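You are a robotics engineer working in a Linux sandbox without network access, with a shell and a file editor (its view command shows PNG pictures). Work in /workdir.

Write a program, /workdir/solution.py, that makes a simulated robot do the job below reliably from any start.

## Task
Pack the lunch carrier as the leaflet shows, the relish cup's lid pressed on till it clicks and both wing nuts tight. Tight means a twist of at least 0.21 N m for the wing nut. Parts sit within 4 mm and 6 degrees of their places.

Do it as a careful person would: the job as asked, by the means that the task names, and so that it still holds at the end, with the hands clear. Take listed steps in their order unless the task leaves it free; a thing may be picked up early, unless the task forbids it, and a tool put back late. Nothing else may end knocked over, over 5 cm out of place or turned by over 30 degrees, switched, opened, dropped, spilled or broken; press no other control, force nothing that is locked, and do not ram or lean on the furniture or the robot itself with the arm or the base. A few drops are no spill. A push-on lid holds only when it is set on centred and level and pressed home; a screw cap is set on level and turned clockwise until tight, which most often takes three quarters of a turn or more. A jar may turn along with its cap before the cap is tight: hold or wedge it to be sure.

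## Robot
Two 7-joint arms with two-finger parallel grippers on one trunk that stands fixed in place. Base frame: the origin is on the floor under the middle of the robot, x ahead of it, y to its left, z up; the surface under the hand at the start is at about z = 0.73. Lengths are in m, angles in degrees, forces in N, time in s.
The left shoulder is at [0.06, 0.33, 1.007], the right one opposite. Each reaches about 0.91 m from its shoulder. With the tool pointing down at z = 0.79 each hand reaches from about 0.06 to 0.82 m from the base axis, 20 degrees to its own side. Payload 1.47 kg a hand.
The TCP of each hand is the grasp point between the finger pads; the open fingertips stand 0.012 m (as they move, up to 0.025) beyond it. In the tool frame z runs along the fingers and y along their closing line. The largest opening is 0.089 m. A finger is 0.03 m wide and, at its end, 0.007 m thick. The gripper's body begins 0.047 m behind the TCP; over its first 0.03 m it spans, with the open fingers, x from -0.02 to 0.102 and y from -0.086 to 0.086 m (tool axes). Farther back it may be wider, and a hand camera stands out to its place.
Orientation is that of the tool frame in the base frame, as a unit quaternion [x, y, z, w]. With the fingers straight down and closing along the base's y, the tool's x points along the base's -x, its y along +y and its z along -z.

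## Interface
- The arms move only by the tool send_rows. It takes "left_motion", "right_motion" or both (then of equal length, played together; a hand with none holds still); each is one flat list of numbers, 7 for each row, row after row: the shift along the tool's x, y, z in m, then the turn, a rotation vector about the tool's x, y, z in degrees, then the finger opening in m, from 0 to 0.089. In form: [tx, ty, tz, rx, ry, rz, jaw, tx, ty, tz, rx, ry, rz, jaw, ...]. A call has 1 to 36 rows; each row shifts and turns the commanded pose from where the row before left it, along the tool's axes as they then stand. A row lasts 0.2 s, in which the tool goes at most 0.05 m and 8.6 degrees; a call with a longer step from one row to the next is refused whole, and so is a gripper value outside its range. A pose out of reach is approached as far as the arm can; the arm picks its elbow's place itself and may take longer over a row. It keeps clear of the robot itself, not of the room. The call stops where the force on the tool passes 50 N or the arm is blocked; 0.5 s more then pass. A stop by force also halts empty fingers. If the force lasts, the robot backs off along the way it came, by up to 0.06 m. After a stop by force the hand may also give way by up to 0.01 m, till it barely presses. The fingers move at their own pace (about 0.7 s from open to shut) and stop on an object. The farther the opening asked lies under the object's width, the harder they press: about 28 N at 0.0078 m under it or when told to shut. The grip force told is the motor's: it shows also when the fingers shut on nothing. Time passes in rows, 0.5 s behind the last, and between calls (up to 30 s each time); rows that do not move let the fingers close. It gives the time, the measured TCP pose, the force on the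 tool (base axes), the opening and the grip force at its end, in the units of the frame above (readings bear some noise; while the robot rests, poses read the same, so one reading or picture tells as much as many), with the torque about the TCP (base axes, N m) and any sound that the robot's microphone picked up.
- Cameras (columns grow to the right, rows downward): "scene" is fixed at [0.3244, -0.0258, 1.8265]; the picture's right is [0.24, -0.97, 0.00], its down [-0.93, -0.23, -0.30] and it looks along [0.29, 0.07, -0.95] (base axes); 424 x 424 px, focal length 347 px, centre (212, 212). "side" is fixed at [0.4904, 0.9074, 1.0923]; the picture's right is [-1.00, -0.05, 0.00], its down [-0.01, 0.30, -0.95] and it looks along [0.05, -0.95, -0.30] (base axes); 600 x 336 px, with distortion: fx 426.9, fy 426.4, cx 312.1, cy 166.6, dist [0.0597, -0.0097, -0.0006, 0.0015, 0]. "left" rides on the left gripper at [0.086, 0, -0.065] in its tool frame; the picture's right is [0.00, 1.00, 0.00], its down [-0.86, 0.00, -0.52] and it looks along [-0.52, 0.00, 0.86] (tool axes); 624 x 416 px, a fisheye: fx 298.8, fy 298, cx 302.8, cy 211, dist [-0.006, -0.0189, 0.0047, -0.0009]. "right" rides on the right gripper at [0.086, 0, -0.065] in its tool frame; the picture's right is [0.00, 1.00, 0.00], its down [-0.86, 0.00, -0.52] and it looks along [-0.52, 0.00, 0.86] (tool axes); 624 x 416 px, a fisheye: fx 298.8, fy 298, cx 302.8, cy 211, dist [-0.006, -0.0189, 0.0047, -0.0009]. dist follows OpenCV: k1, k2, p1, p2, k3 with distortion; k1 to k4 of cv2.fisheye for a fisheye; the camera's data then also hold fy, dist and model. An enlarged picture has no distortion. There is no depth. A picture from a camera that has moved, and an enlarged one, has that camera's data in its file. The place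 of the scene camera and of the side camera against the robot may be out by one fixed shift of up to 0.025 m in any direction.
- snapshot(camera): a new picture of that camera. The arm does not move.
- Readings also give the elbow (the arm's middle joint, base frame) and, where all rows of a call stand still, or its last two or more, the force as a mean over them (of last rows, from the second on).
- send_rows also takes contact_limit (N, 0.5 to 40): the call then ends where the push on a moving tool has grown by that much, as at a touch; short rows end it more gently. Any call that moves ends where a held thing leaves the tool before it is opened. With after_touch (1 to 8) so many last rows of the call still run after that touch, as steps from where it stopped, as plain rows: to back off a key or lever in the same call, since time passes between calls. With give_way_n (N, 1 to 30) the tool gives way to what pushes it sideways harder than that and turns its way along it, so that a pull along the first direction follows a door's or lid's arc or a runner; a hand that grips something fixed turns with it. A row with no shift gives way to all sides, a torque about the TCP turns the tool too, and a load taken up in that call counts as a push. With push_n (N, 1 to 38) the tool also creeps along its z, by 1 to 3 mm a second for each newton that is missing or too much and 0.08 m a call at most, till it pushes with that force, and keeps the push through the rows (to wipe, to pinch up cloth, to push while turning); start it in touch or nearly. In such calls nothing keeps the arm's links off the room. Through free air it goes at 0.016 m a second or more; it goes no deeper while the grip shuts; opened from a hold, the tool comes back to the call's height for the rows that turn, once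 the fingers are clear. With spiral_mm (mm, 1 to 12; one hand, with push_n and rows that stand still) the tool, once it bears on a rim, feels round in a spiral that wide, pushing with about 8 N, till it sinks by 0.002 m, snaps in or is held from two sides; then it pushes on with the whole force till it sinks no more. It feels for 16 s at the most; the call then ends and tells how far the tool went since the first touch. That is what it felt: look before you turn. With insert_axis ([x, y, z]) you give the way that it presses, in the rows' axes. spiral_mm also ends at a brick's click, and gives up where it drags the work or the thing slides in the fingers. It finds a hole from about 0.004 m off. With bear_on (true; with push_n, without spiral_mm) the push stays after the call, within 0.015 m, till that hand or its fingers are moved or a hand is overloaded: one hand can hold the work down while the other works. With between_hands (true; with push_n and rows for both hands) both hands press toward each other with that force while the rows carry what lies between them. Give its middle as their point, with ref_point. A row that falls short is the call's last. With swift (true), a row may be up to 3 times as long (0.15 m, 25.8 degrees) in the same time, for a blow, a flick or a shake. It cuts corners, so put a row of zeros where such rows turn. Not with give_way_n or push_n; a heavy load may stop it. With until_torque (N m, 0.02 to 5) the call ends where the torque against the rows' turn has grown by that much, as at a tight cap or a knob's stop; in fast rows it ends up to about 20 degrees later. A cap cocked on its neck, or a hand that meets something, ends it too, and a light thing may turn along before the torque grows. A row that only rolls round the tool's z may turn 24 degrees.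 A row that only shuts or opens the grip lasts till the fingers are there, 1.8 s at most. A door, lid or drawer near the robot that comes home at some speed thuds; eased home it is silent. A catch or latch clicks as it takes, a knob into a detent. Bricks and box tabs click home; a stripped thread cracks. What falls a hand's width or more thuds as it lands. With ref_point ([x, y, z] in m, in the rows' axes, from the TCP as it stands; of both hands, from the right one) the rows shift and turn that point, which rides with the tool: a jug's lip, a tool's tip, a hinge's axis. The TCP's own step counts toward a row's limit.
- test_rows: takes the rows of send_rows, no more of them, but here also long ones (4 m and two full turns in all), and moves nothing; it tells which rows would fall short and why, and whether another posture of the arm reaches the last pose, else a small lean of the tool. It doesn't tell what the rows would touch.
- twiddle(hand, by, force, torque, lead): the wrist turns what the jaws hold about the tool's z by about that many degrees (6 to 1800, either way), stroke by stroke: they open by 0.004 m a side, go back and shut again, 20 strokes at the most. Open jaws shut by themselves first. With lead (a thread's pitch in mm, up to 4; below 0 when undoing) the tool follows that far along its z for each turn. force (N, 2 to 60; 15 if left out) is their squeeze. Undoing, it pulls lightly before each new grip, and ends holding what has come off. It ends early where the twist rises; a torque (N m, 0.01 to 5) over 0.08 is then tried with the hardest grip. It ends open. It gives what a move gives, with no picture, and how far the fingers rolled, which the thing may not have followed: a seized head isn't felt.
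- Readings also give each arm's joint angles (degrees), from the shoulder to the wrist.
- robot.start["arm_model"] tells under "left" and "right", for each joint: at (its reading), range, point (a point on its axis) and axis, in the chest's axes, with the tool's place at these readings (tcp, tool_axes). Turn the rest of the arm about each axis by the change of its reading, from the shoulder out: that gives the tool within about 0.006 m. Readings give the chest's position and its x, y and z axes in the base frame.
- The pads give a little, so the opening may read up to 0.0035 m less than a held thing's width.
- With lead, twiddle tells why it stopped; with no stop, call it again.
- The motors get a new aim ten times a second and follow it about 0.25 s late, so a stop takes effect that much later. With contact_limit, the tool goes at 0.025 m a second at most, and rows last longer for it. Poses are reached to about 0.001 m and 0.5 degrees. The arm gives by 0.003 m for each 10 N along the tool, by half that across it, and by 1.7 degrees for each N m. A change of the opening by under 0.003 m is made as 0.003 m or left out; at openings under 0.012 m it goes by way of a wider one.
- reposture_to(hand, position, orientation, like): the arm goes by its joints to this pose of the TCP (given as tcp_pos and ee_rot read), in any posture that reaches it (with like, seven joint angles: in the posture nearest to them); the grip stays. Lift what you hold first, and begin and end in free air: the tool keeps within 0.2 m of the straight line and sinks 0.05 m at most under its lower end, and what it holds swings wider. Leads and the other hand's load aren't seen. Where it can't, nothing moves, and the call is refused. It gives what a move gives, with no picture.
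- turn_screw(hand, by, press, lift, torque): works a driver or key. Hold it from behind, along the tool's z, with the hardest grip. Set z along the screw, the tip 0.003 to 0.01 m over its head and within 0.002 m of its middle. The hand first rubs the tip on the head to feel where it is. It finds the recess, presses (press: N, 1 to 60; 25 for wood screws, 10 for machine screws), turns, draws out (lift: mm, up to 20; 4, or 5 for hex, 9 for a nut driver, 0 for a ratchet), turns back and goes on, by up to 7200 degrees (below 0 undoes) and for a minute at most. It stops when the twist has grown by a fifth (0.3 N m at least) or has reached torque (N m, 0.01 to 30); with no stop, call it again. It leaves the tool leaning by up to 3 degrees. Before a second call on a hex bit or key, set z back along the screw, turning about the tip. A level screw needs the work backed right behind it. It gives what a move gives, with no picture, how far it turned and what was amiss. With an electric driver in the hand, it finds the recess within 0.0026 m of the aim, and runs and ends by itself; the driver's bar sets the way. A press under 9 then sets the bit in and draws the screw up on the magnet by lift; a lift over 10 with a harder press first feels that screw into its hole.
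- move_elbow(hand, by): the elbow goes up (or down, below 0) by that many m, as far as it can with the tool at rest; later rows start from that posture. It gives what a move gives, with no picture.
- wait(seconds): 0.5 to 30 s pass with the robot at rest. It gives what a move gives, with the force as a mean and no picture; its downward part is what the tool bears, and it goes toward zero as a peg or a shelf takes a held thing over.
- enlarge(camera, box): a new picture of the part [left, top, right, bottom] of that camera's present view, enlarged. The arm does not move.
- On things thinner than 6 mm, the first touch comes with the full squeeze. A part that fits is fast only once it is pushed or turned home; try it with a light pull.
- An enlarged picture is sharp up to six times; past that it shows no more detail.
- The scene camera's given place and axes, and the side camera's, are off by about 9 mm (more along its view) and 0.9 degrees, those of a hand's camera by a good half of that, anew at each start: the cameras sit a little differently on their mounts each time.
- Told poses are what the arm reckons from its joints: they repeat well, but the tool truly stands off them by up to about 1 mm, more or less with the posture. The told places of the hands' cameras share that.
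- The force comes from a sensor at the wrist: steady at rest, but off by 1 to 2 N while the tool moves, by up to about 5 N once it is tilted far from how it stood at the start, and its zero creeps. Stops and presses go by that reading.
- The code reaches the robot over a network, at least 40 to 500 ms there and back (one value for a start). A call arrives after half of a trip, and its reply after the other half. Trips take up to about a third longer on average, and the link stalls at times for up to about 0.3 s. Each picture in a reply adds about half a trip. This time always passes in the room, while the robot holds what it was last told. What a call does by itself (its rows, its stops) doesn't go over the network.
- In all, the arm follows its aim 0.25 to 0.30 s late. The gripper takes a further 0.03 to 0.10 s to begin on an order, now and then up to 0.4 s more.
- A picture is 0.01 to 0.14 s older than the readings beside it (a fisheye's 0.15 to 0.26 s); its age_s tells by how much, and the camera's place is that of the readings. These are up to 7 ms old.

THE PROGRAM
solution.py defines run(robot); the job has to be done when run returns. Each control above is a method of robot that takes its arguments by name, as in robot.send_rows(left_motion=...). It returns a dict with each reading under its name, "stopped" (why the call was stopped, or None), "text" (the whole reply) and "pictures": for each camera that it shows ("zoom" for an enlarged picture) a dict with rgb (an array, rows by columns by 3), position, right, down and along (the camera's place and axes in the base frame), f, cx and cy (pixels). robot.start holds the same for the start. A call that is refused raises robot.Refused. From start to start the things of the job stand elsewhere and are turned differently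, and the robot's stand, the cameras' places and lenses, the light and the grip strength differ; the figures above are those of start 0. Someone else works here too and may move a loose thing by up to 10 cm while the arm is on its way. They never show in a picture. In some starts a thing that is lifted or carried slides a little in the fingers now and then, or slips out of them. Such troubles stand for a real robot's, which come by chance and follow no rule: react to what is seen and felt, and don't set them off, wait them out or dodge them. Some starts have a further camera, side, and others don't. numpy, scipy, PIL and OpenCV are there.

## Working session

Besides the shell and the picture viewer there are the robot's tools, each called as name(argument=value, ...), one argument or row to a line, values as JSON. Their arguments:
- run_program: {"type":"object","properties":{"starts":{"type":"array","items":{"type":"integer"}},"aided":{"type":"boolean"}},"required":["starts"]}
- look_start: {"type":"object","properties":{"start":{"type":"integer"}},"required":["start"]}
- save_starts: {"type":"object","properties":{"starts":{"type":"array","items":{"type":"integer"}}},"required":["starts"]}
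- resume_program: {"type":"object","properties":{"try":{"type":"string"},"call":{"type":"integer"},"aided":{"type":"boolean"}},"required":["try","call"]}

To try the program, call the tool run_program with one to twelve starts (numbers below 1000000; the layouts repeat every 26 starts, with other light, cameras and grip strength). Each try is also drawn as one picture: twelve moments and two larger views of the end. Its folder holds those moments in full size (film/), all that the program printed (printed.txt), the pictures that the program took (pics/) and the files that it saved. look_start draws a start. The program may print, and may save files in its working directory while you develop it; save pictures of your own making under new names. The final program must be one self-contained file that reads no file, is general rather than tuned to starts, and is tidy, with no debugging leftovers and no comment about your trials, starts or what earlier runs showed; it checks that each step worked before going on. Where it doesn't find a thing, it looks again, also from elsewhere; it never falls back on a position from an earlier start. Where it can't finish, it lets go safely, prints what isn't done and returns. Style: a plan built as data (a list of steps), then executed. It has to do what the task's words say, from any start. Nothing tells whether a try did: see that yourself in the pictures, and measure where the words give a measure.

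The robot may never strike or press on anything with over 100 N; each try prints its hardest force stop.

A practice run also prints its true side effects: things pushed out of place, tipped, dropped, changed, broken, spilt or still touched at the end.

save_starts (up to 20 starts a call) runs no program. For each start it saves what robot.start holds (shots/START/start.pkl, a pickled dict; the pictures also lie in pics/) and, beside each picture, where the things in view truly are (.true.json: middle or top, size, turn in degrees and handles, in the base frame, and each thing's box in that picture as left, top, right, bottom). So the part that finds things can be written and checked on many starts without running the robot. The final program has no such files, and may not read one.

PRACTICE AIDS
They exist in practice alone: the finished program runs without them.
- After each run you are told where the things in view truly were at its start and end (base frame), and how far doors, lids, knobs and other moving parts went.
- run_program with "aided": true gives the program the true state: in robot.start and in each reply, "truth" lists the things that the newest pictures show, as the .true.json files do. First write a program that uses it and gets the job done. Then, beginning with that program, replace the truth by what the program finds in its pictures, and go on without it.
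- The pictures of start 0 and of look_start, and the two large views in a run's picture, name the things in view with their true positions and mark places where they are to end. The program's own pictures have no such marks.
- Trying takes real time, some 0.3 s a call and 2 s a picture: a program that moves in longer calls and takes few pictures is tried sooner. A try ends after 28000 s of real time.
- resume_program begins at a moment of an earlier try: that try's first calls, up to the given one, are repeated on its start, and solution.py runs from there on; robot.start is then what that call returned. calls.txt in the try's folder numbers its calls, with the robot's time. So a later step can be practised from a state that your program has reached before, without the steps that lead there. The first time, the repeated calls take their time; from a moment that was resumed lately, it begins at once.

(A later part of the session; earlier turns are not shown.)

```bash
cd /workdir && sed -n 420,760p src/50_job*; cat src/60_plan*
```

```text
                    self.check_hold(hand)
            if (rise := (hand.pose - tool(0))[2, 3]) < SEATED:
                break
        return rise

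    def let_go(self, hand):
        """Opens the fingers and draws them off the part."""
        if hand.load:
            self.places[hand.load], hand.load = hand.pose @ hand.hold, None
        hand.set_jaw(hand.grip.opening)
        hand.go(hand.drawn_in(shifted(hand.pose, 0.04 * Z)), stride=0.012)

    def put_down(self, hand, place):
        """Sets what a hand holds down on the table or a board, at about that pose."""
        self.travel(hand, hand.drawn_in(shifted(place @ inv(hand.hold), 0.06 * Z)))
        with contextlib.suppress(Trouble):
            self.check_hold(hand)
        hand.go(hand.drawn_in(shifted(place @ inv(hand.hold), 0.04 * Z)))
        hand.feel(shifted(place @ inv(hand.hold), -0.015 * Z), 3, stride=3 * MM)
        self.let_go(hand)

    def spare_places(self, part, T, owners):
        """The poses of a part, turned as T is, on those of the owners' homes that are free now."""
        others = self.obstacles(without=[part])
        homes = [self.homes[owner] for owner in owners if owner in self.homes]
        return [shifted(T, home - foot_of(part, T)) for home in homes
                if np.hypot(*(others - home)[:, :2].T).min() > 0.04]

    def put_back(self, hand):
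        """Sets a load down where it came from or, failing that, where a pan stood."""
        part, obstacles = hand.load, self.obstacles()
        goals = (goal for yaw in (0, 45, -45, 90, -90, 135, -135, 180)
                 for goal in self.spare_places(part, turn(Z, yaw) @ hand.attitude, [part] + PANS)
                 if self.easiest(hand, [goal @ inv(hand.hold)], hand.grip.opening, obstacles, 0.03)[0] < np.inf)
        self.put_down(hand, next(goals, shifted(hand.attitude, self.homes[part] - foot_of(part, hand.attitude))))

    def set_aside(self, part, grips):
        """Moves a part, turned as it is, to a free place where a pan stood."""
        goals, self.aimed = self.spare_places(part, self.places[part], PANS), None
        goal = goals[self.choose(part, grips, goals, 0.04)[2]]
        hand = self.pick(part, grips, [goal], 0.04)
        self.check_hold(hand)
        self.put_down(hand, goal)

    def check_seat(self, hand, part, seat):
        if not sits(part, self.sight(hand, part, 3), seat):
            raise Trouble(f"the {part.name} does not sit as it should")
        self.pack(part)

    def pack(self, part):
        self.places[part], self.aimed = levelled(self.places[part]), None
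        self.packed.append(part)

    def unpack(self, part):
        """No longer counts on a part being on its seat, so that the next look round checks it."""
        self.aimed = part, inv(self.places[FRAME]) @ self.places[part]
        self.packed.remove(part)

    def free_hands(self):
        """Takes the hands off the work, putting back whatever they still carry."""
        for hand in self.out[::-1]:
            hand.rest()
            hand.aim = hand.told
            if hand.load and hand.grips_something:
                self.lift_clear(hand)
                self.put_back(hand)
            elif hand.pose[2, 3] < self.ceiling or tilt_of(hand.pose) < 150:
                if hand.grips_something:
                    hand.set_jaw(hand.read("opening") + 0.012)
                hand.load = None
                hand.go(hand.drawn_in(backed_off(hand.pose)), stride=8 * MM)
            hand.load = None

    def retire(self):
        self.free_hands()
        for hand in self.out[::-1]:
            self.park(hand)

    # The steps.

    def take_stock(self, frame):
        """With the hands free, looks anew for the loose parts and the carrier."""
        self.free_hands()
        self.places = {part: T for part, T in self.places.items() if part in [frame] + self.packed}
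        for hand in self.hands:
            if hand.mount is CAMERA_MOUNT:
                self.calibrate(hand)
            self.survey(hand, SURVEY_SPOTS[0], LOOSE_PARTS)
        self.locate(frame)
        self.find_carrier()
        self.found.append(frame)

    def thread_on(self, part, grips, height):
        """Lowers a part over both rods till its foot is that high (mm) on the frame."""
        seats = [level(height * MM * Z, yaw) for yaw in (0, 180)]
        entry = (ROD_TOP - height) * MM - part.marks[0, 2]

        def tool(rise):
            return shifted(self.places[FRAME] @ seats[k], rise * Z) @ inv(hand.hold)

        goals, afresh = [self.places[FRAME] @ seat for seat in seats], not (self.holder(part) or self.has_fallen(part))
        if afresh:
            hand, g, k = self.choose(part, grips, goals, entry + 0.025)
            self.find_rods(hand, shifted(goals[k], entry * Z) @ g.at)
        hand, k = self.fetch(part, grips, goals, entry + 0.025)
        near = self.find_rods(hand, tool(entry), known=afresh)
        self.travel(hand, hand.raised(tool(entry), self.ceiling))
        self.check_hold(hand)
        if not hand.feel(tool(entry + 0.011), 5, stride=5 * MM):
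            raise Trouble(f"the {part.name} met something over the rods")
        asked = hand.line_up(tool(entry + 0.005), 0.7 * MM)
        if not hand.feel(shifted(asked, -0.017 * Z), 3, stride=1 * MM):
            raise Trouble(f"the {part.name} does not go over the rods")
        self.sight_rod(hand, near, 2)
        if self.lower(hand, tool, shifted(asked, -(entry + 0.005) * Z), [0 * X] * 2, 5, 4 * MM) > 8 * MM:
            raise Trouble(f"the {part.name} sticks on the rods")
        self.let_go(hand)
        self.check_seat(hand, part, self.places[FRAME] @ seats[k])

    def set_on(self, part, grips, support, height):
        """Sets a round part on the middle of another, with its foot that much (mm) higher than the other's."""
        def seat():
            return level(self.places[support][:3, 3] + height * MM * Z, 20 * k)

        def tool(rise):
            return shifted(seat(), rise * Z) @ inv(hand.hold)

        goals = [level(self.places[support][:3, 3] + height * MM * Z, yaw) for yaw in range(0, 360, 20)]
        hand, k = self.fetch(part, grips, goals, 0.04)
        self.travel(hand, hand.drawn_in(tool(0.07)))
        try:
            self.sight(hand, support, 8)
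        except Trouble:
            if support is CUP:
                self.unpack(CUP)
            raise
        hand.go(tool(0.04), tool(0.025))
        self.check_hold(hand)
        self.sight(hand, support, 2)
        asked = hand.line_up(tool(0.012), 0.5 * MM)
        if self.lower(hand, tool, shifted(asked, -0.012 * Z), AROUND, 3, 1 * MM) > 2 * SEATED:
            raise Trouble(f"the {part.name} does not go down to its seat")
        self.let_go(hand)
        self.check_seat(hand, part, seat())

    def press_home(self, lid):
        """Presses on the middle of a lid till it is heard to click."""
        hand, g, _ = self.choose(lid, fingertip_presses(11.1), [self.places[lid]], 0.03)

        def tool(rise):
            return shifted(levelled(self.places[lid]), rise * Z) @ g.at

        def clicked():
            return any(word in sound for h in self.hands for sound in h.heard for word in ("snap", "click"))

        hand.jaw = 0
        self.unpack(lid)
        self.travel(hand, tool(0.04))
        self.sight(hand, lid, 4)
        asked = hand.line_up(tool(0.005), 1 * MM)
        hand.bear_on(tool(0), 40, until=clicked)
        hand.go(shifted(asked, -0.006 * Z), tool(0.04), stride=4 * MM)
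        if not clicked():
            raise Trouble(f"the {lid.name} does not click")
        self.pack(lid)
        self.fastened.append(lid)

    def centre(self, cup, lid, grips, pan):
        """Measures a closed cup against its pan from above and, if it has wandered, shifts it back by its lid."""
        hand, middle = self.out[0], self.places[pan][:3, 3] + 0.05 * Z
        for _ in range(4):
            self.travel(hand, self.vantage(hand, middle, hand.posed(middle, -Z, 0)))
            off = flat(carry(self.sight(hand, pan, 4), 41 * MM * Z) - carry(self.sight(hand, lid, 24), 11 * MM * Z))
            self.places[cup][:2, 3] = self.places[lid][:2, 3]
            if np.linalg.norm(off) < 2 * MM:
                return self.centred.append(cup)
            hand = self.grasp(lid, grips, [shifted(self.places[lid], off)], 0.03)
            start = hand.pose
            hand.go(shifted(start, 3 * MM * Z), shifted(start, off + 3 * MM * Z), stride=2 * MM)
            hand.feel(shifted(start, off - 2 * MM * Z), 3, stride=1 * MM)
            self.let_go(hand)
        raise Trouble(f"the {cup.name} does not stay in the middle of the {pan.name}")

    def two_views(self, hand, tip, near):
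        """Two poses close to the pose near from which the camera sees a rod's tip from different sides."""
        obstacles, around, options = self.obstacles(), tip + 3 * MM * grid(SIDES, SIDES, (-2, 1)), []
        for shift in grid(span(0.03, 0.015), span(0.03, 0.015), (0, 0.015, 0.03, 0.045)):
            T = shifted(near, shift)
            if hand.sees(T, around, self.screens).all():
                effort = hand.strain(T) + self.cramp(T, hand.grip.opening, obstacles) + shift[2] / 0.045
                effort += sum(part is ROD and gap(T, P)[0] < 0.012 for part, P in self.tried)
                options.append((T, hand.lens(T).eye - tip, effort))
        pairs = [(a[2] + b[2] + 60 / (1 + angle_between(a[1], b[1])), a[0], b[0])
                 for a, b in itertools.combinations(options, 2)]
        effort, *poses = min(pairs, key=lambda pair: pair[0], default=[np.inf])
        if not np.isfinite(effort):
            raise Trouble(f"the {hand.side} hand finds no place to look from")
        return poses

    def start_nut(self, nut):
        """Sets a nut on a free rod, so deep that the thread keeps it."""
        taken = [self.side_of(other) for other in NUTS if other in self.packed]
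        seats = [level(np.array([side * ROD_X, 0, ROD_TOP - NUT_ENTRY]) * MM, yaw)
                 for side in SIDES if side not in taken for yaw in range(0, 360, 15)]

        def tool(rise):
            return shifted(self.places[FRAME] @ seats[k], rise * Z) @ inv(hand.hold)

        goals = [self.places[FRAME] @ seat for seat in seats]
        try:
            hand, k = self.fetch(nut, wing_grips, goals, 0.03)
        except OutOfReach:
            self.set_aside(nut, end_grips)
            hand, k = self.fetch(nut, wing_grips, goals, 0.03)
        side, sightings = np.sign(seats[k][0, 3]), []
        self.travel(hand, hand.raised(tool(0.03), self.ceiling))
        for T in self.two_views(hand, rod_tip(self.places[FRAME], side)[:3, 3], tool(0.025)):
            if not (hand.feel(shifted(T, 0.01 * Z), 6, stride=5 * MM) and hand.feel(T, 6, stride=5 * MM)):
                raise Trouble(f"the {hand.side} hand met something beside the rod")
            self.tried.append((ROD, T))
            sightings.append(self.sight_rod(hand, side, 5))
        self.fit_frame(sightings)
        hand.go(tool(0.025), stride=8 * MM)
        self.check_hold(hand)
        asked = hand.line_up(tool(0.009), 0.4 * MM)
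        if self.lower(hand, tool, shifted(asked, -0.009 * Z), AROUND, 3, 1 * MM, beyond=2 * MM) > SEATED:
            raise Trouble(f"the {nut.name} does not slip over the rod's tip")
        self.let_go(hand)
        self.check_seat(hand, nut, self.places[FRAME] @ seats[k])

    def wing_poses(self, hand, nut):
        """The poses in which a hand holds a nut on its rod with room to turn it, the most room first."""
        at = levelled(self.places[nut])
        poses = [at @ g.at for g in face_grips(at)]
        return sorted([T for T in poses if -LAST_ROLL <= hand.roll(T) < LAST_ROLL - FINAL_TURN], key=hand.roll)

    def take_wings(self, hand, nut, like):
        """From just over a nut on its rod, measures it and closes the fingers on its wings."""
        at = levelled(self.sight(hand, nut, 5))
        T = min([at @ g.at for g in face_grips(at)], key=lambda T: gap(T, like)[1])
        asked = hand.line_up(shifted(T, 0.011 * Z), 0.9 * MM)
        if not hand.feel(shifted(asked, -0.011 * Z), 5):
            raise Trouble(f"the fingers met something on their way round the {nut.name}")
        hand.set_jaw(0)
        if not 2 * MM < hand.read("opening") < 7 * MM:
            raise Trouble(f"the fingers do not lie on the wings of the {nut.name}")
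        return inv(hand.pose) @ at

    def leave_wings(self, hand, nut, hold):
        self.places[nut] = hand.pose @ hold
        hand.set_jaw(WING_OPENING)
        hand.go(shifted(hand.pose, 0.02 * Z), stride=8 * MM)

    def run_down(self, nut):
        """Spins a nut down, half a turn at a time, till it meets the handle."""
        hand = min(self.hands, key=lambda h: h.strain(h.posed(self.places[nut][:3, 3] + 0.055 * Z, -Z, 0)))
        hand.jaw = WING_OPENING
        self.travel(hand, shifted(self.wing_poses(hand, nut)[0], 0.02 * Z))
        strokes = []
        while len(strokes) < 20 and strokes.count(False) < 3:
            hold = self.take_wings(hand, nut, hand.pose)
            strokes.append(hand.roll_by(min(180, LAST_ROLL - hand.roll(hand.pose)), 10, until_torque=0.13))
            self.leave_wings(hand, nut, hold)
            if not strokes[-1] and (self.places[nut] - self.places[FRAME])[2, 3] < (ROD_TOP - NUT_ENTRY - 2.5) * MM:
                self.snug.append(nut)
                return self.find_carrier()
            hand.roll_by(hand.roll(self.wing_poses(hand, nut)[0]) - hand.roll(hand.pose), 20)
        raise Trouble(f"the {nut.name} does not come down on the handle")

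    def pair_for(self, nut):
        """The hand that turns a nut and its pose; the other hand and a pose in which it bears on the pan lid."""
        lid = level(self.places[PAN_LID][:3, 3], yaw_of(self.places[FRAME]))
        presses, options = [lid @ T for T in leaning_presses()], []
        obstacles = self.obstacles(without=[PAN_LID, RED, CUP, CUP_LID])
        for turner, holder in itertools.permutations(self.hands):
            strains = [holder.strain(T) + holder.strain(backed_off(T)) for T in presses]
            for turning in self.wing_poses(turner, nut):
                options += [(turner.strain(turning) + strain / 2, turner, turning, holder, T)
                            for strain, T in zip(strains, presses)]
        least, choice = np.inf, None
        for effort, turner, turning, holder, T in sorted(options, key=lambda option: option[0]):
            if effort < least:
                effort += crowding(turner, turning, holder, T)
            if effort < least:
                room = min(hands_apart(turning @ turn(Z, a), T) for a in (0, FINAL_TURN / 2, FINAL_TURN))
                effort += max(0, 0.05 - room) / 0.015 if room > 0.02 else np.inf
            for rise in (0.006, 0):
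                if effort < least:
                    effort += self.cramp(shifted(T, rise * Z), 0, obstacles, -T[:3, 2], 7 * MM) / 2
            if effort < least:
                least, choice = effort, (turner, turning, holder, T)
        if choice is None:
            raise Trouble(f"the hands find no room to turn the {nut.name} and hold the carrier")
        return choice

    def held_stroke(self, nut):
        """Turns a nut on, with the other hand holding the carrier down, as far as there is room; True once tight.
        If it goes on by much, the other nut may have come slack and no longer counts as tight."""
        turner, turning, holder, press = self.pair_for(nut)
        turner.jaw, holder.jaw = WING_OPENING, 0
        self.travel(turner, shifted(turning, 0.02 * Z))
        self.sight(turner, nut, 5)
        self.move(holder, backed_off(press))
        if not holder.feel(shifted(press, 0.006 * Z), 5, stride=5 * MM):
            raise Trouble(f"the {holder.side} hand met something over the pan lid")
        holder.bear_on(press, 14)
        turner.rest()
        zero, twists = turner.read("wrist_torque")[2], [0, 0]
        hold = self.take_wings(turner, nut, turning)
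        while (min(twists[-2:]) < TIGHT and len(twists) < 70 and turner.roll(turner.pose) < LAST_ROLL
               and hands_apart(turner.pose @ turn(Z, 4), press) > 0.015):
            turner.roll_by(4, 2)
            twists.append(turner.read("wrist_torque")[2] - zero)
        if len(twists) > 10:
            self.fastened = [part for part in self.fastened if part not in NUTS]
        self.leave_wings(turner, nut, hold)
        holder.go(shifted(press, 0.006 * Z), backed_off(press), stride=8 * MM)
        self.park(holder)
        return min(twists[-2:]) >= TIGHT

    def tighten(self, nut):
        for _ in range(5):
            tight = self.held_stroke(nut)
            self.find_carrier()
            if tight:
                return self.fastened.append(nut)
        raise Trouble(f"the {nut.name} turns on without getting tight")


# ---------------------------------------------------------------- the plan

@dataclass(eq=False)
class Step:
    """action(job, part, *details) has worked once the part is in the job's list that outcome names."""

    text: str
    action: object
    part: Shape
    outcome: str = "packed"
    details: tuple = ()

    def done(self, job):
        return self.part in getattr(job, self.outcome)


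PLAN = [
    Step("look over the table and find the frame", Job.take_stock, FRAME, "found"),
    Step("thread the blue pan on the rods", Job.thread_on, BLUE, details=(wall_grips, 7)),
    Step("thread the yellow pan on the rods", Job.thread_on, YELLOW, details=(wall_grips, 45)),
    Step("thread the green pan on the rods", Job.thread_on, GREEN, details=(wall_grips, 83)),
    Step("thread the red pan on the rods", Job.thread_on, RED, details=(wall_grips, 121)),
    Step("set the relish cup in the red pan", Job.set_on, CUP, details=(CUP_GRIPS, RED, 8)),
    Step("set the lid on the relish cup", Job.set_on, CUP_LID, details=(CUP_LID_GRIPS, CUP, 16)),
    Step("press the relish cup's lid home", Job.press_home, CUP_LID, "fastened"),
    Step("centre the relish cup in the red pan", Job.centre, CUP, "centred", (CUP_LID, CUP_LID_GRIPS, RED)),
    Step("set the pan lid on the red pan", Job.set_on, PAN_LID, details=(KNOB_GRIPS, RED, 36.5)),
    Step("thread the handle on the rods", Job.thread_on, HANDLE, details=(wood_grips, 155)),
    Step("set the first wing nut on a rod", Job.start_nut, NUTS[0]),
    Step("spin the first wing nut down", Job.run_down, NUTS[0], "snug"),
    Step("set the second wing nut on the other rod", Job.start_nut, NUTS[1]),
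    Step("spin the second wing nut down", Job.run_down, NUTS[1], "snug"),
    Step("tighten the first wing nut", Job.tighten, NUTS[0], "fastened"),
    Step("tighten the second wing nut", Job.tighten, NUTS[1], "fastened"),
]

ATTEMPTS = 8


def run(robot):
    """Carries out the first step that is not done, again and again. After a trouble that is the look round,
    unless the part is still in the hand and gets one more try from there."""
    job, failures = Job(robot), []
    for _ in range(ATTEMPTS * len(PLAN)):
        step = next((step for step in PLAN if not step.done(job)), None)
        if step is None or failures.count(step) == ATTEMPTS:
            break
        try:
            step.action(job, step.part, *step.details)
        except (Trouble, robot.Refused) as trouble:
            print(f"Could not {step.text}: {trouble}.")
            failures.append(step)
            if failures.count(step) % 2 == 0 or not job.holder(step.part):
                job.found.clear()
    for _ in range(ATTEMPTS):
        try:
            job.retire()
            break
        except (Trouble, robot.Refused) as trouble:
            print(f"Could not take the hands away: {trouble}.")
    undone = [step.text for step in PLAN[1:] if not step.done(job)]
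    print(f"Not done: {'; '.join(undone)}." if undone else "The carrier is packed and both wing nuts are tight.")
```

```bash
cd /workdir && cat src/30_vision* src/35_finding*; cat dev/hooks.py dev/x9.py; cat dev/t.sh dev/meet.py dev/lib.py
```

```text
# ---------------------------------------------------------------- pictures and model fitting

def sample(image, pixels):
    flat_pixels = np.clip(pixels.reshape(-1, 2), -9, 9999).astype(np.float32)
    count = len(flat_pixels)
    rows = np.resize(flat_pixels, (count // 1024 + 1, 1024, 2))
    values = cv2.remap(image, rows, None, cv2.INTER_LINEAR, borderMode=cv2.BORDER_REPLICATE)
    return values.reshape(-1, *image.shape[2:])[:count].reshape(*pixels.shape[:-1], *image.shape[2:])


def edge_field(image, blur):
    """Edge directions as doubled angles, of length near 1 on clear edges and near 0 elsewhere."""
    image = cv2.GaussianBlur(image, (0, 0), max(0.5, blur / 2))
    gx, gy = (cv2.Sobel(image, cv2.CV_32F, *d, scale=1 / 8) for d in ((1, 0), (0, 1)))
    xx, yy, xy = (cv2.GaussianBlur(v.sum(2), (0, 0), blur) for v in (gx * gx, gy * gy, gx * gy))
    return np.dstack([xx - yy, 2 * xy]) / (xx + yy + 9 / max(1, blur) ** 1.5)[..., None]


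def doubled(n):
    return np.stack([n[..., 0] ** 2 - n[..., 1] ** 2, 2 * n[..., 0] * n[..., 1]], -1)


def peaks(scores, count, apart):
    """The (row, column) of the highest few peaks of a map."""
    scores, found = scores.copy(), []
    for _ in range(count):
        row, column = np.unravel_index(scores.argmax(), scores.shape)
        found.append((row, column))
        cv2.circle(scores, (int(column), int(row)), apart, -9, -1)
    return found


class View:
    """A hand camera's picture, with the poses of the tool and the camera when it was taken."""

    def __init__(self, picture, mount, opening):
        axes = Rotation.from_matrix(np.c_[picture["right"], picture["down"], picture["along"]]).as_matrix()
        self.tool = pose(picture["position"], axes) @ inv(CAMERA_MOUNT)
        self.camera = self.tool @ mount
        self.opening = opening
        self.rgb = picture["rgb"]
        self.focal = np.array([picture["f"], picture.get("fy", picture["f"])])
        self.centre = np.array([picture["cx"], picture["cy"]]) - 0.5
        self.lens = picture["dist"] if picture.get("model") == "fisheye" else None
        self.size = np.array(self.rgb.shape[1::-1])
        self.image = cv2.GaussianBlur(16 * np.sqrt(self.rgb.astype(np.float32) + 4), (0, 0), 0.8)
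        self.fields, self.screens = {}, []

    @property
    def eye(self):
        return self.camera[:3, 3]

    def project(self, points):
        p = carry(inv(self.camera), points)
        if self.lens is None:
            return self.centre + self.focal * p[..., :2] / np.maximum(p[..., 2:], 1e-4)
        r = np.linalg.norm(p[..., :2], axis=-1, keepdims=True) + 1e-12
        a = np.arctan2(r, p[..., 2:])
        bent = a * np.polyval([*self.lens[::-1], 1], np.minimum(a, 1.5) ** 2)
        return self.centre + self.focal * p[..., :2] / r * bent

    def scale(self, point):
        """Pixels for each metre at a point."""
        return self.focal[0] / np.linalg.norm(point - self.eye)

    def inside(self, pixels, border=3):
        return ((pixels > border) & (pixels < self.size - border)).all(-1)

    def behind_hand(self, points):
        back = inv(self.tool)
        solids = finger_solids(self.opening, 0.5) + BODY_SOLIDS[:2]
        return hidden(solids, carry(back, self.eye), carry(back, points))

    def clear(self, points, own=None):
        """Which points are in the picture, and behind neither the hand nor a screen (shape, pose) other than own."""
        keep = self.inside(self.project(points)) & ~self.behind_hand(points)
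        for shape, at in self.screens:
            if shape is not own:
                keep &= ~hidden(shape.solids, carry(inv(at), self.eye), carry(inv(at), points))
        return keep

    def normals(self, outline):
        pixels = self.project(outline[..., :3])
        along = unit(self.project(outline[..., :3] + 1e-4 * outline[..., 3:]) - pixels)
        return pixels, along[..., ::-1] * (1, -1)

    def colour(self, points):
        """The middle colour of those points that are in sight, or None."""
        points = points[self.clear(points)]
        return np.median(sample(self.rgb, self.project(points)), axis=0) if len(points) > 2 else None

    def field(self, blur):
        blur = round(2 * max(blur, 0.5)) / 2
        if blur not in self.fields:
            self.fields[blur] = edge_field(self.image, blur)
        return self.fields[blur]

    def agreement(self, outline, blur):
        """For each outline point, how well the picture has an edge along it (1 at best, 0 by chance)."""
        pixels, n = self.normals(outline)
        return (sample(self.field(blur), pixels) * doubled(n)).sum(-1) * self.inside(pixels)

    def edges(self, outline, reach):
        """The clearest near edge across each outline point: its pixel, the normal, and whether there is one."""
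        pixels, n = self.normals(outline)
        steps = span(reach + 1, 0.5)
        across = pixels[:, None] + steps[:, None] * n[:, None]
        profile = sum(sample(self.image, across + k * n[:, None, ::-1] * (1, -1)) for k in (-1.5, 0, 1.5)) / 3
        slope = np.linalg.norm(profile[:, 2:] - profile[:, :-2], axis=2)
        before, here, after, steps = slope[:, :-2], slope[:, 1:-1], slope[:, 2:], steps[2:-2]
        merit = np.where((here >= before) & (here > after) & (here > 2), np.sqrt(here), 0)
        merit = merit * np.exp(-(steps / reach) ** 2)
        best = np.arange(len(outline)), merit.argmax(1)
        bend = np.minimum(before[best] - 2 * here[best] + after[best], -1e-6)
        offset = steps[best[1]] + np.clip(0.25 * (before[best] - after[best]) / bend, -0.5, 0.5)
        return pixels + offset[:, None] * n, n, (merit[best] > 0) & self.inside(pixels)


def solve(misses, x, sigma, soft):
    """Robust Gauss-Newton: makes misses(x) (pixels) small, while x stays within about sigma of zero."""
    for _ in range(5):
        r = misses(x)
        slopes = np.column_stack([(misses(x + 1e-6 * e) - r) / 1e-6 for e in np.eye(len(x))])
        weighted = slopes.T / (1 + (r / soft) ** 2)
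        x = x - np.linalg.solve(weighted @ slopes + np.diag(sigma ** -2.0), weighted @ r + x * sigma ** -2.0)
    return x


def seen_outline(shape, T, view):
    outline = shape.outline(carry(inv(T), view.eye))
    return outline[view.clear(carry(T, outline[:, :3]), shape)]


def match(shape, T, views):
    """How well the views show the shape at T: near 1 if they do, near 0 if not."""
    parts = [v.agreement(placed(T, seen_outline(shape, T, v)), 1) for v in views]
    values = np.concatenate(parts)
    return values.sum() / max(len(values), 30)


def refine(shape, guess, views, sigma, reaches=(2.0, 1.2, 0.7, 0.4)):
    """Draws a pose onto the edges in the views; reaches are the search widths in mm, round by round."""
    x = np.zeros(6)
    for reach in reaches:
        T, marks = guess @ twist(x), []
        for view in views:
            outline = seen_outline(shape, T, view)
            if len(outline) > 5:
                width = max(2.0, reach * MM * view.scale(carry(T, outline[:, :3].mean(0))))
                pixels, n, found = view.edges(placed(T, outline), width)
                marks.append((view, outline[found, :3], pixels[found], n[found]))
        if not marks:
            break

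        def misses(v):
            at = guess @ twist(v)
            return np.concatenate([((w.project(carry(at, p)) - q) * n).sum(1) for w, p, q, n in marks])

        x = solve(misses, x, sigma, max(0.7, width / 4))
    return guess @ twist(x)


def search(shape, poses, shifts, view, blur, keep=4, points=100):
    """Tries each pose at each shift and gives the best few that differ; blur (mm) is how loosely they must fit."""
    found = []
    for T in poses:
        middle = shifted(T, shifts.mean(0))
        outline = shape.outline(carry(inv(middle), view.eye))
        if np.ptp(shifts, axis=0).max() < 0.05:
            outline = seen_outline(shape, middle, view)
        if len(outline) < 8:
            continue
        outline = placed(T, outline[np.linspace(0, len(outline) - 1, min(points, len(outline))).astype(int)])
        width = blur * MM * view.scale(outline[:, :3].mean(0) + shifts.mean(0))
        scores = view.agreement(outline + np.c_[shifts, 0 * shifts][:, None], width).mean(1)
        for _ in range(keep):
            i = scores.argmax()
            found.append((scores[i], shifted(T, shifts[i])))
            scores[np.linalg.norm(shifts - shifts[i], axis=1) < 4 * blur * MM] = -1
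    best = []
    for _, T in sorted(found, key=lambda f: -f[0]):
        if all(gap(T, B)[0] > 3 * blur * MM or gap(T, B)[1] > 25 for B in best):
            best.append(T)
        if len(best) == keep:
            break
    return best


def find_mount(views):
    """The camera's true place on the hand, from the fingers in its pictures; and how well they fit."""
    outlines = [placed(view.tool, finger_outline(view.opening)) for view in views]
    mount, offset = CAMERA_MOUNT, np.zeros(3)
    for half, step in ((24 * MM, 3 * MM), (3 * MM, 0.75 * MM)):
        shifts = offset + grid(*[span(half, step)] * 3)
        scores = 0
        for view, outline in zip(views, outlines):
            view.camera = view.tool @ CAMERA_MOUNT
            moves = np.c_[shifts @ view.tool[:3, :3].T, 0 * shifts][:, None]
            scores = scores + view.agreement(outline - moves, 0.5 * step * view.scale(view.tool[:3, 3])).mean(1)
        offset = shifts[np.argmax(scores)]
    x, rough = np.zeros(6), shifted(CAMERA_MOUNT, offset)

    def misses(v):
        for view in views:
            view.camera = view.tool @ rough @ twist(v)
        return np.concatenate([((view.project(outline[:, :3]) - q) * n).sum(1) * found
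                               for view, outline, (q, n, found) in zip(views, outlines, marks)])

    for reach in (8, 5, 3, 2):
        for view in views:
            view.camera = view.tool @ rough @ twist(x)
        marks = [view.edges(outline, reach) for view, outline in zip(views, outlines)]
        x = solve(misses, x, leeway(10, 10, 0.6, 0.6), max(0.7, reach / 4))
    found = np.concatenate([m[2] for m in marks])
    return rough @ twist(x), np.mean(found & (np.abs(misses(x)) < 0.8))


# ---------------------------------------------------------------- finding parts

TABLE_Z, BOARD_Z = 0.730, 0.738
CELL = 1.5 * MM
UPRIGHT = np.eye(4)
NO_FIT = 0, None


def overhead(view, z):
    """The table's width round the camera as a map on the plane at height z: its points and their pixels."""
    xs, ys = np.arange(0.36, 0.96, CELL), view.eye[1] + span(0.45, CELL)
    points = np.dstack([*np.meshgrid(xs, ys), np.full((len(ys), len(xs)), z)])
    return points, view.project(points)


def tint(rgb):
    logs = np.log(np.asarray(rgb, float) + 12)
    return logs - logs.mean(-1, keepdims=True)


def hue(rgb):
    """A colour without its share of white, which glare adds to."""
    return np.subtract(rgb, min(rgb)) / max(np.ptp(rgb), 0.15 * max(rgb), 1)


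def right_colour(shape, T, view):
    patch, colour = shape.paint(carry(inv(T), view.eye))
    seen = None if colour is None else view.colour(carry(T, patch))
    if seen is None:
        return colour is None
    if shape in PANS:
        return np.linalg.norm(hue(colour) - hue(seen)) < 0.42
    return np.linalg.norm(tint(colour) - tint(seen)) < 0.6


def turned(shape, rest, step):
    """A way to rest, in each of the directions that look different."""
    period = (shape.period or step) if abs(rest[2, 2]) > 0.9 else 360
    return [turn(Z, yaw) @ rest for yaw in np.arange(0, period, step)]


def best_fit(shape, guesses, view, reaches):
    """The best of the guesses once each is drawn onto the picture, the earlier one if in doubt: (match, pose)."""
    best = NO_FIT
    while guesses:
        before = best
        for T in guesses:
            T = refine(shape, T, [view], shape.leeway, reaches)
            if (score := match(shape, T, [view])) > best[0] + 0.015:
                best = score, T
        guesses = [] if best is before else [best[1]]
    return best


def spot(shape, view, z, rests=(UPRIGHT,)):
    """Searches a whole picture for a part at about the height z, in one of some like ways to rest: (match, pose)."""
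    rest = rests[0]
    plan = shape.plan if rest is UPRIGHT else shape.outline(carry(inv(rest), Z))
    heights = carry(rest, plan[:, :3])[:, 2]
    layers, maps = np.round(heights / 0.012), {}
    for layer in np.unique(layers):
        points, pixels = overhead(view, z + heights[layers == layer].mean())
        maps[layer] = edge_field(sample(view.image, pixels), 1.5) * view.inside(pixels)[..., None]
    half, scores = int(0.1 / CELL), -1
    for T in turned(shape, rest, 5):
        total = 0
        for layer, edges in maps.items():
            outline = placed(T, plan[layers == layer])
            column, row = np.round(outline[:, :2] / CELL).astype(int).T + half
            stencil = np.zeros((2 * half + 1, 2 * half + 1, 2), np.float32)
            np.add.at(stencil, (row, column), -doubled(outline[:, 3:5]) / len(plan))
            for k in (0, 1):
                total += cv2.filter2D(edges[..., k], -1, stencil[..., k], borderType=cv2.BORDER_CONSTANT)
        scores = np.maximum(scores, total)
    shifts = grid(span(3 * MM, 1.5 * MM), span(3 * MM, 1.5 * MM), [0])
    feet = [(*points[at][:2], z) for at in peaks(scores, 6, 16)]
    guesses = [T for foot in feet for rest in rests for T in
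               search(shape, [shifted(T, foot) for T in turned(shape, rest, 4)], shifts, view, 1.5, keep=1)]
    return best_fit(shape, [T for T in guesses if right_colour(shape, T, view)], view, (4, 3, 2, 1.5, 1))


def brass_blobs(view, z):
    """Places at the height z where something small is yellower than its surroundings, the likeliest first."""
    points, pixels = overhead(view, z + 7 * MM)
    yellow = tint(sample(cv2.GaussianBlur(view.rgb, (0, 0), 0.8), pixels)) @ (0.3, 0.7, -1.0)
    levels = np.clip(80 * yellow + 80, 0, 255).astype(np.uint8)
    ground = cv2.morphologyEx(cv2.medianBlur(levels, 5), cv2.MORPH_OPEN,
                              cv2.getStructuringElement(cv2.MORPH_ELLIPSE, (21, 21)))
    scores = cv2.GaussianBlur((levels.astype(np.float32) - ground) * view.inside(pixels, 8), (0, 0), 4)
    blobs = [points[at] for at in peaks(scores, 30, 16) if scores[at] > 5]
    around = 4 * MM * grid(span(1, 1), span(1, 1), [0])
    return [p - 7 * MM * Z for p in blobs if 0.41 < p[0] < 0.87 and view.clear(p + around).all()]


def nut_near(nut, foot, view):
    """Fits a nut, upright or on its side, that lies close to a point: (match, pose)."""
    shifts = grid(span(8, 1), span(8, 1), [0]) * MM
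    guesses = [T for rest in [UPRIGHT] + nut.fallen[0] for T in
               search(nut, [shifted(T, foot) for T in turned(nut, rest, 10)], shifts, view, 1.0, keep=2, points=60)]
    return best_fit(nut, guesses, view, (2, 1.5, 1, 0.7, 0.4))


def rest_near(shape, guess, view, z, rests):
    """Fits a part that lies about as guessed at the height z, in one of some like ways to rest: (match, pose)."""
    middle = carry(guess, shape.skin.mean(0))
    shifts = grid(span(9, 1.5), span(9, 1.5), (-8, -4, 0)) * MM
    poses = [level((*middle[:2], z), yaw_of(guess) + off) @ rest for off in span(6, 3) for rest in rests]
    return best_fit(shape, [guess] + search(shape, poses, shifts, view, 1.0, keep=6), view, (4, 3, 2, 1.2, 0.7, 0.4))


def near_fit(shape, guess, view, reach, swing=0):
    """Fits a part that is within reach (mm) of a guess, and turned by as many degrees or by swing: (match, pose)."""
    step = min(reach / 4, shape.grain)
    angles = span(max(reach, swing), reach / 3) if shape.period else [0]
    turns = [pose(guess[:3, 3], rot(Z, a) @ guess[:3, :3]) for a in angles]
    shifts = grid(span(reach, step), span(reach, step), [0]) * MM
    guesses = search(shape, turns, shifts, view, step / 2)
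    return best_fit(shape, [guess] + guesses, view, shape.grain * np.array([1.5, 1, 0.6, 0.35, 0.2]))


def hold_fit(shape, guess, view):
    """Fits a part in the fingers, where it may have slid or swung between the pads: (match, pose)."""
    pinch = view.tool @ pose((fingertip(view.opening) - 5 * MM) * Z)
    swung = [pinch @ turn(Y, a) @ turn(X, b) @ inv(pinch) @ guess for a, b in grid(span(18, 3), span(4, 4))]
    slides = grid(span(8, 1), [0], span(8, 1)) * shape.grain * MM @ view.tool[:3, :3].T
    guesses = search(shape, swung, slides, view, shape.grain / 2, points=60)
    return best_fit(shape, [guess] + guesses, view, shape.grain * np.array([2, 1.5, 1, 0.6, 0.35, 0.2]))


def rod_near(tip, view, reach):
    """Fits a rod's tip that is seen within reach (mm) of a guess, without trying to tell its distance."""
    across = unit(np.cross(Z, view.eye - tip[:3, 3]))
    plane = np.array([across, np.cross(across, unit(view.eye - tip[:3, 3]))])
    guesses = search(ROD, [tip], grid(span(reach, 0.15), span(reach, 0.15)) @ plane * MM, view, 0.15, points=90)
    return best_fit(ROD, guesses, view, (0.3, 0.18, 0.1, 0.06))


def frame_from(guess, sightings):
    """The frame's pose that fits lines of sight (side, eye, a point on it) to its rod tips; and the worst miss."""
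    def at(x):
        return level(guess[:3, 3] + x[:3], yaw_of(guess) + np.degrees(x[3]))

    def misses(x):
        return np.concatenate([np.cross(rod_tip(at(x), side)[:3, 3] - eye, unit(point - eye))
                               for side, eye, point in sightings]) / (0.2 * MM)

    x = solve(misses, np.zeros(4), np.array([0.02, 0.02, 0.7 * MM, 0.2]), soft=10)
    return at(x), np.abs(misses(x)).max() * 0.2 * MM


def rod_tip(frame, side):
    return frame @ pose((side * ROD_X * MM, 0, ROD_TOP * MM))


import pickle, time as _time
np.set_printoptions(suppress=True,precision=1,linewidth=220)
LOG=[]; CALLS=[]; LAST={'clock':0,'truth':[]}
def P6(T): return f"{T[:3,3]*1000} y{yaw_of(T):.1f} t{tilt_of(T):.1f}"
def V6(T): return untwist(T)*[1e3,1e3,1e3,57.3,57.3,57.3]
import signal
def _late(*a): raise RuntimeError('watchdog')
def watch(t):
    try: signal.signal(signal.SIGALRM,_late); signal.alarm(t)
    except ValueError: LAST['nowatch']=1
class Spy:
    def __init__(s,r): s.r=r; s.start=r.start; s.Refused=r.Refused; s.n=0
    def __getattr__(s,k):
        f=getattr(s.r,k)
        def g(**a):
            watch(0); r=f(**a); s.n+=1; LAST['n']=s.n; watch(240)
            if s.n>4500: raise RuntimeError('too many calls')
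            if 'clock' in r: LAST['clock']=r['clock']
            if k not in('enlarge','snapshot','test_rows'):
                side='left' if 'left_motion' in a or a.get('hand')=='left' else 'right' if 'right_motion' in a or a.get('hand')=='right' else LAST.get('side','left'); LAST['side']=side
                CALLS.append(f"{s.n} {r['clock']:.1f} {k} {side[0]} rows{len(a.get(side+'_motion',[]))//7} { {x:y for x,y in a.items() if 'motion' not in x} } "+' '.join(f"{x[0:3]}={r[side+'_'+x]}" for x in('tcp_pos','ee_rot','force','wrist_torque','opening','grasp_force','joint angles'))+f" {r['stopped'] or ''}")
            if r.get('truth'): LAST['truth']=r['truth']
            snd=[l for l in r.get('text','').split('\n') if any(w in l.lower() for w in('sound','click','thud','heard','crack'))]
            if snd: say('SOUND',[x[:200] for x in snd],[k for k in r if 'sound' in k])
            if r.get('stopped'): say('stop:',r['stopped'][:110]) if 'as much as was asked' not in r['stopped'] else 0
            return r
        return g
TRACE=[]
def say(*a): TRACE.append(f"[{LAST.get('n',0)} {LAST['clock']:.0f}s] "+' '.join(str(x) for x in a))
_print=print
def print(*a): say('>>>',*a); _print(f"[{LAST.get('n',0)} {LAST['clock']:.0f}s]",*a)
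_view=Hand.view
def _v(self,picture):
    v=_view(self,picture); v.rec=dict(n=LAST.get('n',0),side=self.side,picture=picture,mount=self.mount,opening=v.opening,fits={},truth=LAST['truth'],hold=self.hold); LOG.append(v.rec); return v
Hand.view=_v
_match=match
def match(shape,T,views):
    q=_match(shape,T,views)
    for v in views:
        if hasattr(v,'rec') and q>=v.rec['fits'].get(shape.name,(-1,))[0]-(1 if len(views)>1 else 0): v.rec['fits'][shape.name]=(q,T,v.project(carry(T,seen_outline(shape,T,v)[:,:3])))
    return q
def dump():
    open('log.txt','w').write('\n'.join(CALLS)); open('trace.txt','w').write('\n'.join(TRACE)+'\n')
    for r in LOG:
        im=r['picture']['rgb'].copy(); y=14
        for name,(q,T,px) in r['fits'].items():
            if q>.3:
                for u,v in px: cv2.circle(im,(int(round(u)),int(round(v))),1,(0,255,255),-1)
            cv2.putText(im,f"{name} {q:.2f}",(3,y+14),0,.5,(255,255,0)); y+=14
        cv2.putText(im,f"#{r['n']} {r['side']}",(3,14),0,.5,(255,255,0))
        cv2.imwrite(f"v{r['n']:04d}.jpg",im[...,::-1])
        r['picture']=dict(r['picture'],rgb=cv2.imencode('.jpg',r['picture']['rgb'],[cv2.IMWRITE_JPEG_QUALITY,97,cv2.IMWRITE_JPEG_SAMPLING_FACTOR,cv2.IMWRITE_JPEG_SAMPLING_FACTOR_444])[1])
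    pickle.dump(LOG,open('views.pkl','wb'))
def st(h,tag=''):
    say(tag,h.side[0],P6(h.pose),'lag',V6(inv(h.aim)@h.told)[:3],'F',h.read('force'),'M',np.array2string(h.read('wrist_torque'),precision=2),'jaw',round(float(h.read('opening'))*1000,1),h.read('grasp_force'))

def trace(cls,name,after):
    f=getattr(cls,name)
    def g(self,*a,**k):
        r=f(self,*a,**k); after(self,r,*a,**k); return r
    setattr(cls,name,g)
def tr(name):
    c=[t for t in LAST['truth'] if all(w in t['name'] for w in name.split())]
    return [(np.round(np.array(t['centre'])*1000,1).tolist(),t.get('yaw'),t.get('tilt')) for t in c]
trace(Job,'check_hold',lambda j,r,h: say('hold vs plan',V6(h.grip.at@h.hold),f"q{LOG[-1]['fits'].get(h.load.name,[0])[0]:.2f}",'jaw',round(float(h.read('opening'))*1000,1),h.read('grasp_force')))
trace(Job,'choose',lambda j,r,part,*a: say('==',part.name,r[0].side,'grip',P6(r[1].at),'at',P6(j.places[part])))
trace(Job,'fit_frame',lambda j,r,S: say('frame',P6(j.places[FRAME]),'miss %.2f'%(frame_from(j.places[FRAME],S)[1]*1000)))
trace(Job,'sight',lambda j,r,h,part,reach: say('sight',part.name,P6(r),f"q{LOG[-1]['fits'].get(part.name,[0])[0]:.2f}"))
trace(Hand,'line_up',lambda h,r,goal,tol: say('lined',(h.pose-goal)[:3,3]*1000,'asked',(r-goal)[:3,3]*1000))
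trace(Hand,'feel',lambda h,r,*a,**k: say('feel',r,'load' if h.load else 'tool',P6(h.pose@h.hold if h.load else h.pose),'F',h.read('force')))
import base64,zlib
def checkpoint(job,tag):
    names={p:p.name for p in LOOSE_PARTS+NUTS+[ROD]}
    d=dict(places={names[p]:T for p,T in job.places.items()},packed=[names[p] for p in job.packed],out=[h.side for h in job.out],snug=[names[p] for p in job.snug],fastened=[names[p] for p in job.fastened],centred=[names[p] for p in job.centred],
           homes={names[p]:T for p,T in job.homes.items()},found=[names[p] for p in job.found],aimed=job.aimed and (names[job.aimed[0]],job.aimed[1]),tried=[(names[p],T) for p,T in job.tried],
           hands=[{k:v for k,v in vars(h).items() if k in('state','bias','mount','jaw','aim','hold','heard','attitude')}|dict(load=h.load and h.load.name,grip=getattr(h,'grip',None) and vars(h.grip)) for h in job.hands],
           start={k:v for k,v in job.robot.start.items() if k not in('pictures','truth')},
           pics={s:dict(job.robot.start['pictures'][s]) for s in('left','right')},n=LAST['n'])
    for h in d['hands']: h['state']={k:v for k,v in h['state'].items() if k not in('pictures','truth')}
    for s in d['pics']: d['pics'][s]['rgb']=d['pics'][s]['rgb']*0
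    d['uncalibrated']=[h.side for h in job.hands if h.mount is CAMERA_MOUNT]
    open(f"ck_{LAST['n']}.txt",'w').write("CK='"+base64.b64encode(zlib.compress(pickle.dumps(d))).decode()+"'\n"); say('checkpoint',tag,LAST['n'])
def restore(robot):
    d=pickle.loads(zlib.decompress(base64.b64decode(CK))); parts={p.name:p for p in LOOSE_PARTS+NUTS+[ROD]}
    robot=Spy(robot); robot.start=dict(d['start'],pictures=d['pics']); robot.n=LAST['n']=d['n']; job=Job(robot)
    job.places={parts[n]:T for n,T in d['places'].items()}; job.packed=[parts[n] for n in d['packed']]
    for h,v in zip(job.hands,d['hands']):
        vars(h).update(v); h.load=parts.get(v['load']); h.grip=v['grip'] and Grip(**({'shut':0.02,'cost':0,'grounded':False}|{k:x for k,x in v['grip'].items() if k!='width'}))
        if h.side in d.get('out',[d.get('busy')]): job.out.append(h)
    job.snug=[parts[n] for n in d.get('snug',[])]; job.fastened=[parts[n] for n in d.get('fastened',[])]
    job.homes={parts[n]:foot_of(parts[n],T) if T.ndim==2 else T for n,T in d.get('homes',{}).items()}; job.centred=[parts[n] for n in d.get('centred',['relish cup'] if 'pan lid' in d['packed'] else [])]
    for h in job.hands:
        if h.load and h.attitude is None: h.attitude=d['homes'][h.load.name]
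    job.found=[parts[n] for n in d.get('found',['frame'])]
    job.aimed=d.get('aimed') and (parts[d['aimed'][0]],d['aimed'][1]); job.tried=[(parts[n],T) for n,T in d.get('tried',[])]
    return job
trace(Hand,'bear_on',lambda h,r,*a,**k: st(h,'bearing'))
trace(Hand,'roll_by',lambda h,r,deg,step,**k: st(h,f'rolled {deg:.0f} {r}') if step<15 else 0)
trace(Job,'sight_rod',lambda j,r,h,side,reach: say('rod',r[2]*1000,'was',rod_tip(j.places[FRAME],side)[:3,3]*1000,'elev %.0f'%(90-angle_between(r[1]-r[2],Z)),f"q{LOG[-1]['fits'].get('rod',[0])[0]:.2f}"))
trace(Job,'follow',lambda j,r,top,seen: say('follow',top.name,P6(seen),f"q{LOG[-1]['fits'].get(top.name,[0])[0]:.2f}",'frame',P6(j.places[FRAME])))
trace(Job,'survey',lambda j,r,h,where,parts: say('survey',h.side[0],where,' '.join(f'{k}:{v[0]:.2f}' for k,v in LOG[-1]['fits'].items()),'known',len(j.places)))
trace(Job,'pair_for',lambda j,r,nut: say('pair',r[0].side,P6(r[1]),'holder',P6(r[3])))
trace(Job,'meeting',lambda j,r,giver,taker,*a: say('meeting',giver.side,V6(r[0]),'along',r[0][:3,2],'taker along',(r[0]@giver.hold@r[1].at)[:3,2]))
trace(Job,'seek',lambda j,r,h,view,part,z: say('seek',part.name,f'z{z*1000:.0f} q{r[0]:.2f}',P6(r[1])) if r[1] is not None and part in j.homes else 0)
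trace(Hand,'close',lambda h,r,g: st(h,'closed'))
trace(Hand,'untwist_arm',lambda h,r: say('untwisted',h.side,h.read('joint angles'),P6(h.pose),h.state['text'][:200].replace('\n',' ')))
trace(Job,'put_down',lambda j,r,h,place: say('put down at',P6(place)))


_run=run
def _wrap(step):
    f=step.action
    def g(job,*a):
        say('####',step.text)
        try: f(job,*a)
        finally: checkpoint(job,step.text)
    step.action=g
for _s in PLAN: _wrap(_s)
def run(robot):
    t0=_time.time()
    try:
        if 'CK' in globals():
            job=restore(robot); globals()['Job']=lambda r: job; _run(job.robot)
        else: _run(Spy(robot))
    finally:
        watch(0); say('nowatch' if LAST.get('nowatch') else '','real time',round(_time.time()-t0),'cpu',round(_time.process_time())); dump()
#!/bin/bash
# t.sh RUN lo hi [width]
awk -F'[[ ]' -v a=$2 -v b=$3 '$2>=a && $2<=b' /workdir/runs/$1/trace.txt | grep -v checkpoint | cut -c1-${4:-170}
exec(open('/workdir/dev/lib.py').read())
class R: pass
r=R(); r.start=pickle.load(open('/workdir/shots/7/start.pkl','rb')) if glob.glob('/workdir/shots/7/start.pkl') else pickle.load(open(glob.glob('/workdir/shots/*/start.pkl')[0],'rb'))
rng=np.random.default_rng(0)
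G={CUP:round_grips(8,46,4,3),CUP_LID:round_grips(2,53,4,3),HANDLE:wood_grips}
for part in (CUP,CUP_LID,HANDLE):
  for gi,rests in enumerate(part.fallen):
    for trial in range(16):
        job=Job(r); frame=level((0.56,rng.uniform(-.08,.08),.73),rng.uniform(0,180)); job.places={FRAME:frame}
        for p,h in zip(PANS,(7,45,83,121)): job.places[p]=frame@pose(h*MM*Z)
        at=level((rng.uniform(.48,.76),rng.choice([-1,1])*rng.uniform(.2,.45),.738),rng.uniform(0,360))@rests[rng.integers(len(rests))]@turn(Z,0 if part.period else rng.uniform(0,360))
        job.places[part]=at; t=time.time()
        try:
            giver,g,_=job.choose(part,FALLEN_GRIPS[part],[at],0.04); t1=time.time()-t
            giver.load,giver.hold,giver.grip,giver.jaw=part,inv(g.at),g,g.shut; del job.places[part]
            taker=[h for h in job.hands if h is not giver][0]
            goals=[frame@level(.155*Z,y) for y in ((0,180) if part is HANDLE else range(0,360,20))]
            P,g2=job.meeting(giver,taker,G[part],goals,0.04); T=P@giver.hold@g2.at
            print(part.name,gi,"ok %.0f"%(180-tilt_of(at@g.at)),end="; ")
        except Trouble as e: print(part.name,gi,P6(at),'!!',e)
import glob,pickle,sys,time
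from PIL import Image, ImageDraw
for f in sorted(glob.glob('/workdir/src/*.py')): exec(compile(open(f).read(),f,'exec'))
np.set_printoptions(suppress=True,linewidth=200,precision=2)
def draw(view,P,col=(0,255,255),im=None):
    if im is None: im=view.rgb.copy()
    for u,v in view.project(P[:,:3]):
        if abs(u)<1e4 and abs(v)<1e4: cv2.circle(im,(int(round(u)),int(round(v))),1,col,-1)
    return im
def sheet(ims,cols,sc=1,labels=None,out='/tmp/m.png'):
    ims=[Image.fromarray(i) for i in ims]
    if sc!=1: ims=[i.resize((int(i.width*sc),int(i.height*sc)),Image.LANCZOS) for i in ims]
    w=max(i.width for i in ims);h=max(i.height for i in ims)
    M=Image.new('RGB',(w*cols,h*((len(ims)+cols-1)//cols)))
    for k,im in enumerate(ims):
        if labels: ImageDraw.Draw(im).text((3,3),str(labels[k]),fill=(255,255,0))
        M.paste(im,((k%cols)*w,(k//cols)*h))
    M.save(out)
def load(run):
    out={}
    for r in pickle.load(open(f'/workdir/runs/{run}/views.pkl','rb')):
        p=dict(r['picture'],rgb=cv2.imdecode(r['picture']['rgb'],1)); v=View(p,r['mount'],r['opening']); v.rec=r; out[r['n']]=v
    return out
def P6(T): return f"{(T[:3,3]*1000).round(2)} y{yaw_of(T):.2f} t{tilt_of(T):.1f}"
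def V6(T): return untwist(T)*[1e3,1e3,1e3,57.3,57.3,57.3]
```

```bash
cd /workdir && ls runs | tail -16; ls runs/037_start121 | grep -v '^v\|^ck' ; cat runs/037_start121/printed.txt | tail -30; grep -n '####' runs/037_start121/trace.txt
```

```text
034_start116
035_start118
035_start119
036_start108
037_start120
037_start121
037_start122
037_start123
037_start124
037_start125
037_start126
037_start127
037_start128
037_start129
037_start130
037_start131
calls.txt
film
film.png
log.txt
pics
printed.txt
solution.py
trace.txt
[950 1878s] The carrier is packed and both wing nuts are tight.
1:[0 0s] #### look over the table and find the frame
7:[23 60s] #### thread the blue pan on the rods
28:[69 152s] #### thread the yellow pan on the rods
49:[113 240s] #### thread the green pan on the rods
70:[168 351s] #### thread the red pan on the rods
91:[218 444s] #### set the relish cup in the red pan
106:[253 507s] #### set the lid on the relish cup
121:[285 569s] #### press the relish cup's lid home
129:[309 615s] #### centre the relish cup in the red pan
142:[335 659s] #### set the pan lid on the red pan
157:[375 736s] #### thread the handle on the rods
178:[423 829s] #### set the first wing nut on a rod
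200:[467 914s] #### spin the first wing nut down
257:[633 1245s] #### set the second wing nut on the other rod
281:[692 1365s] #### spin the second wing nut down
322:[816 1610s] #### tighten the first wing nut
351:[865 1705s] #### tighten the second wing nut
378:[914 1800s] #### tighten the first wing nut
```

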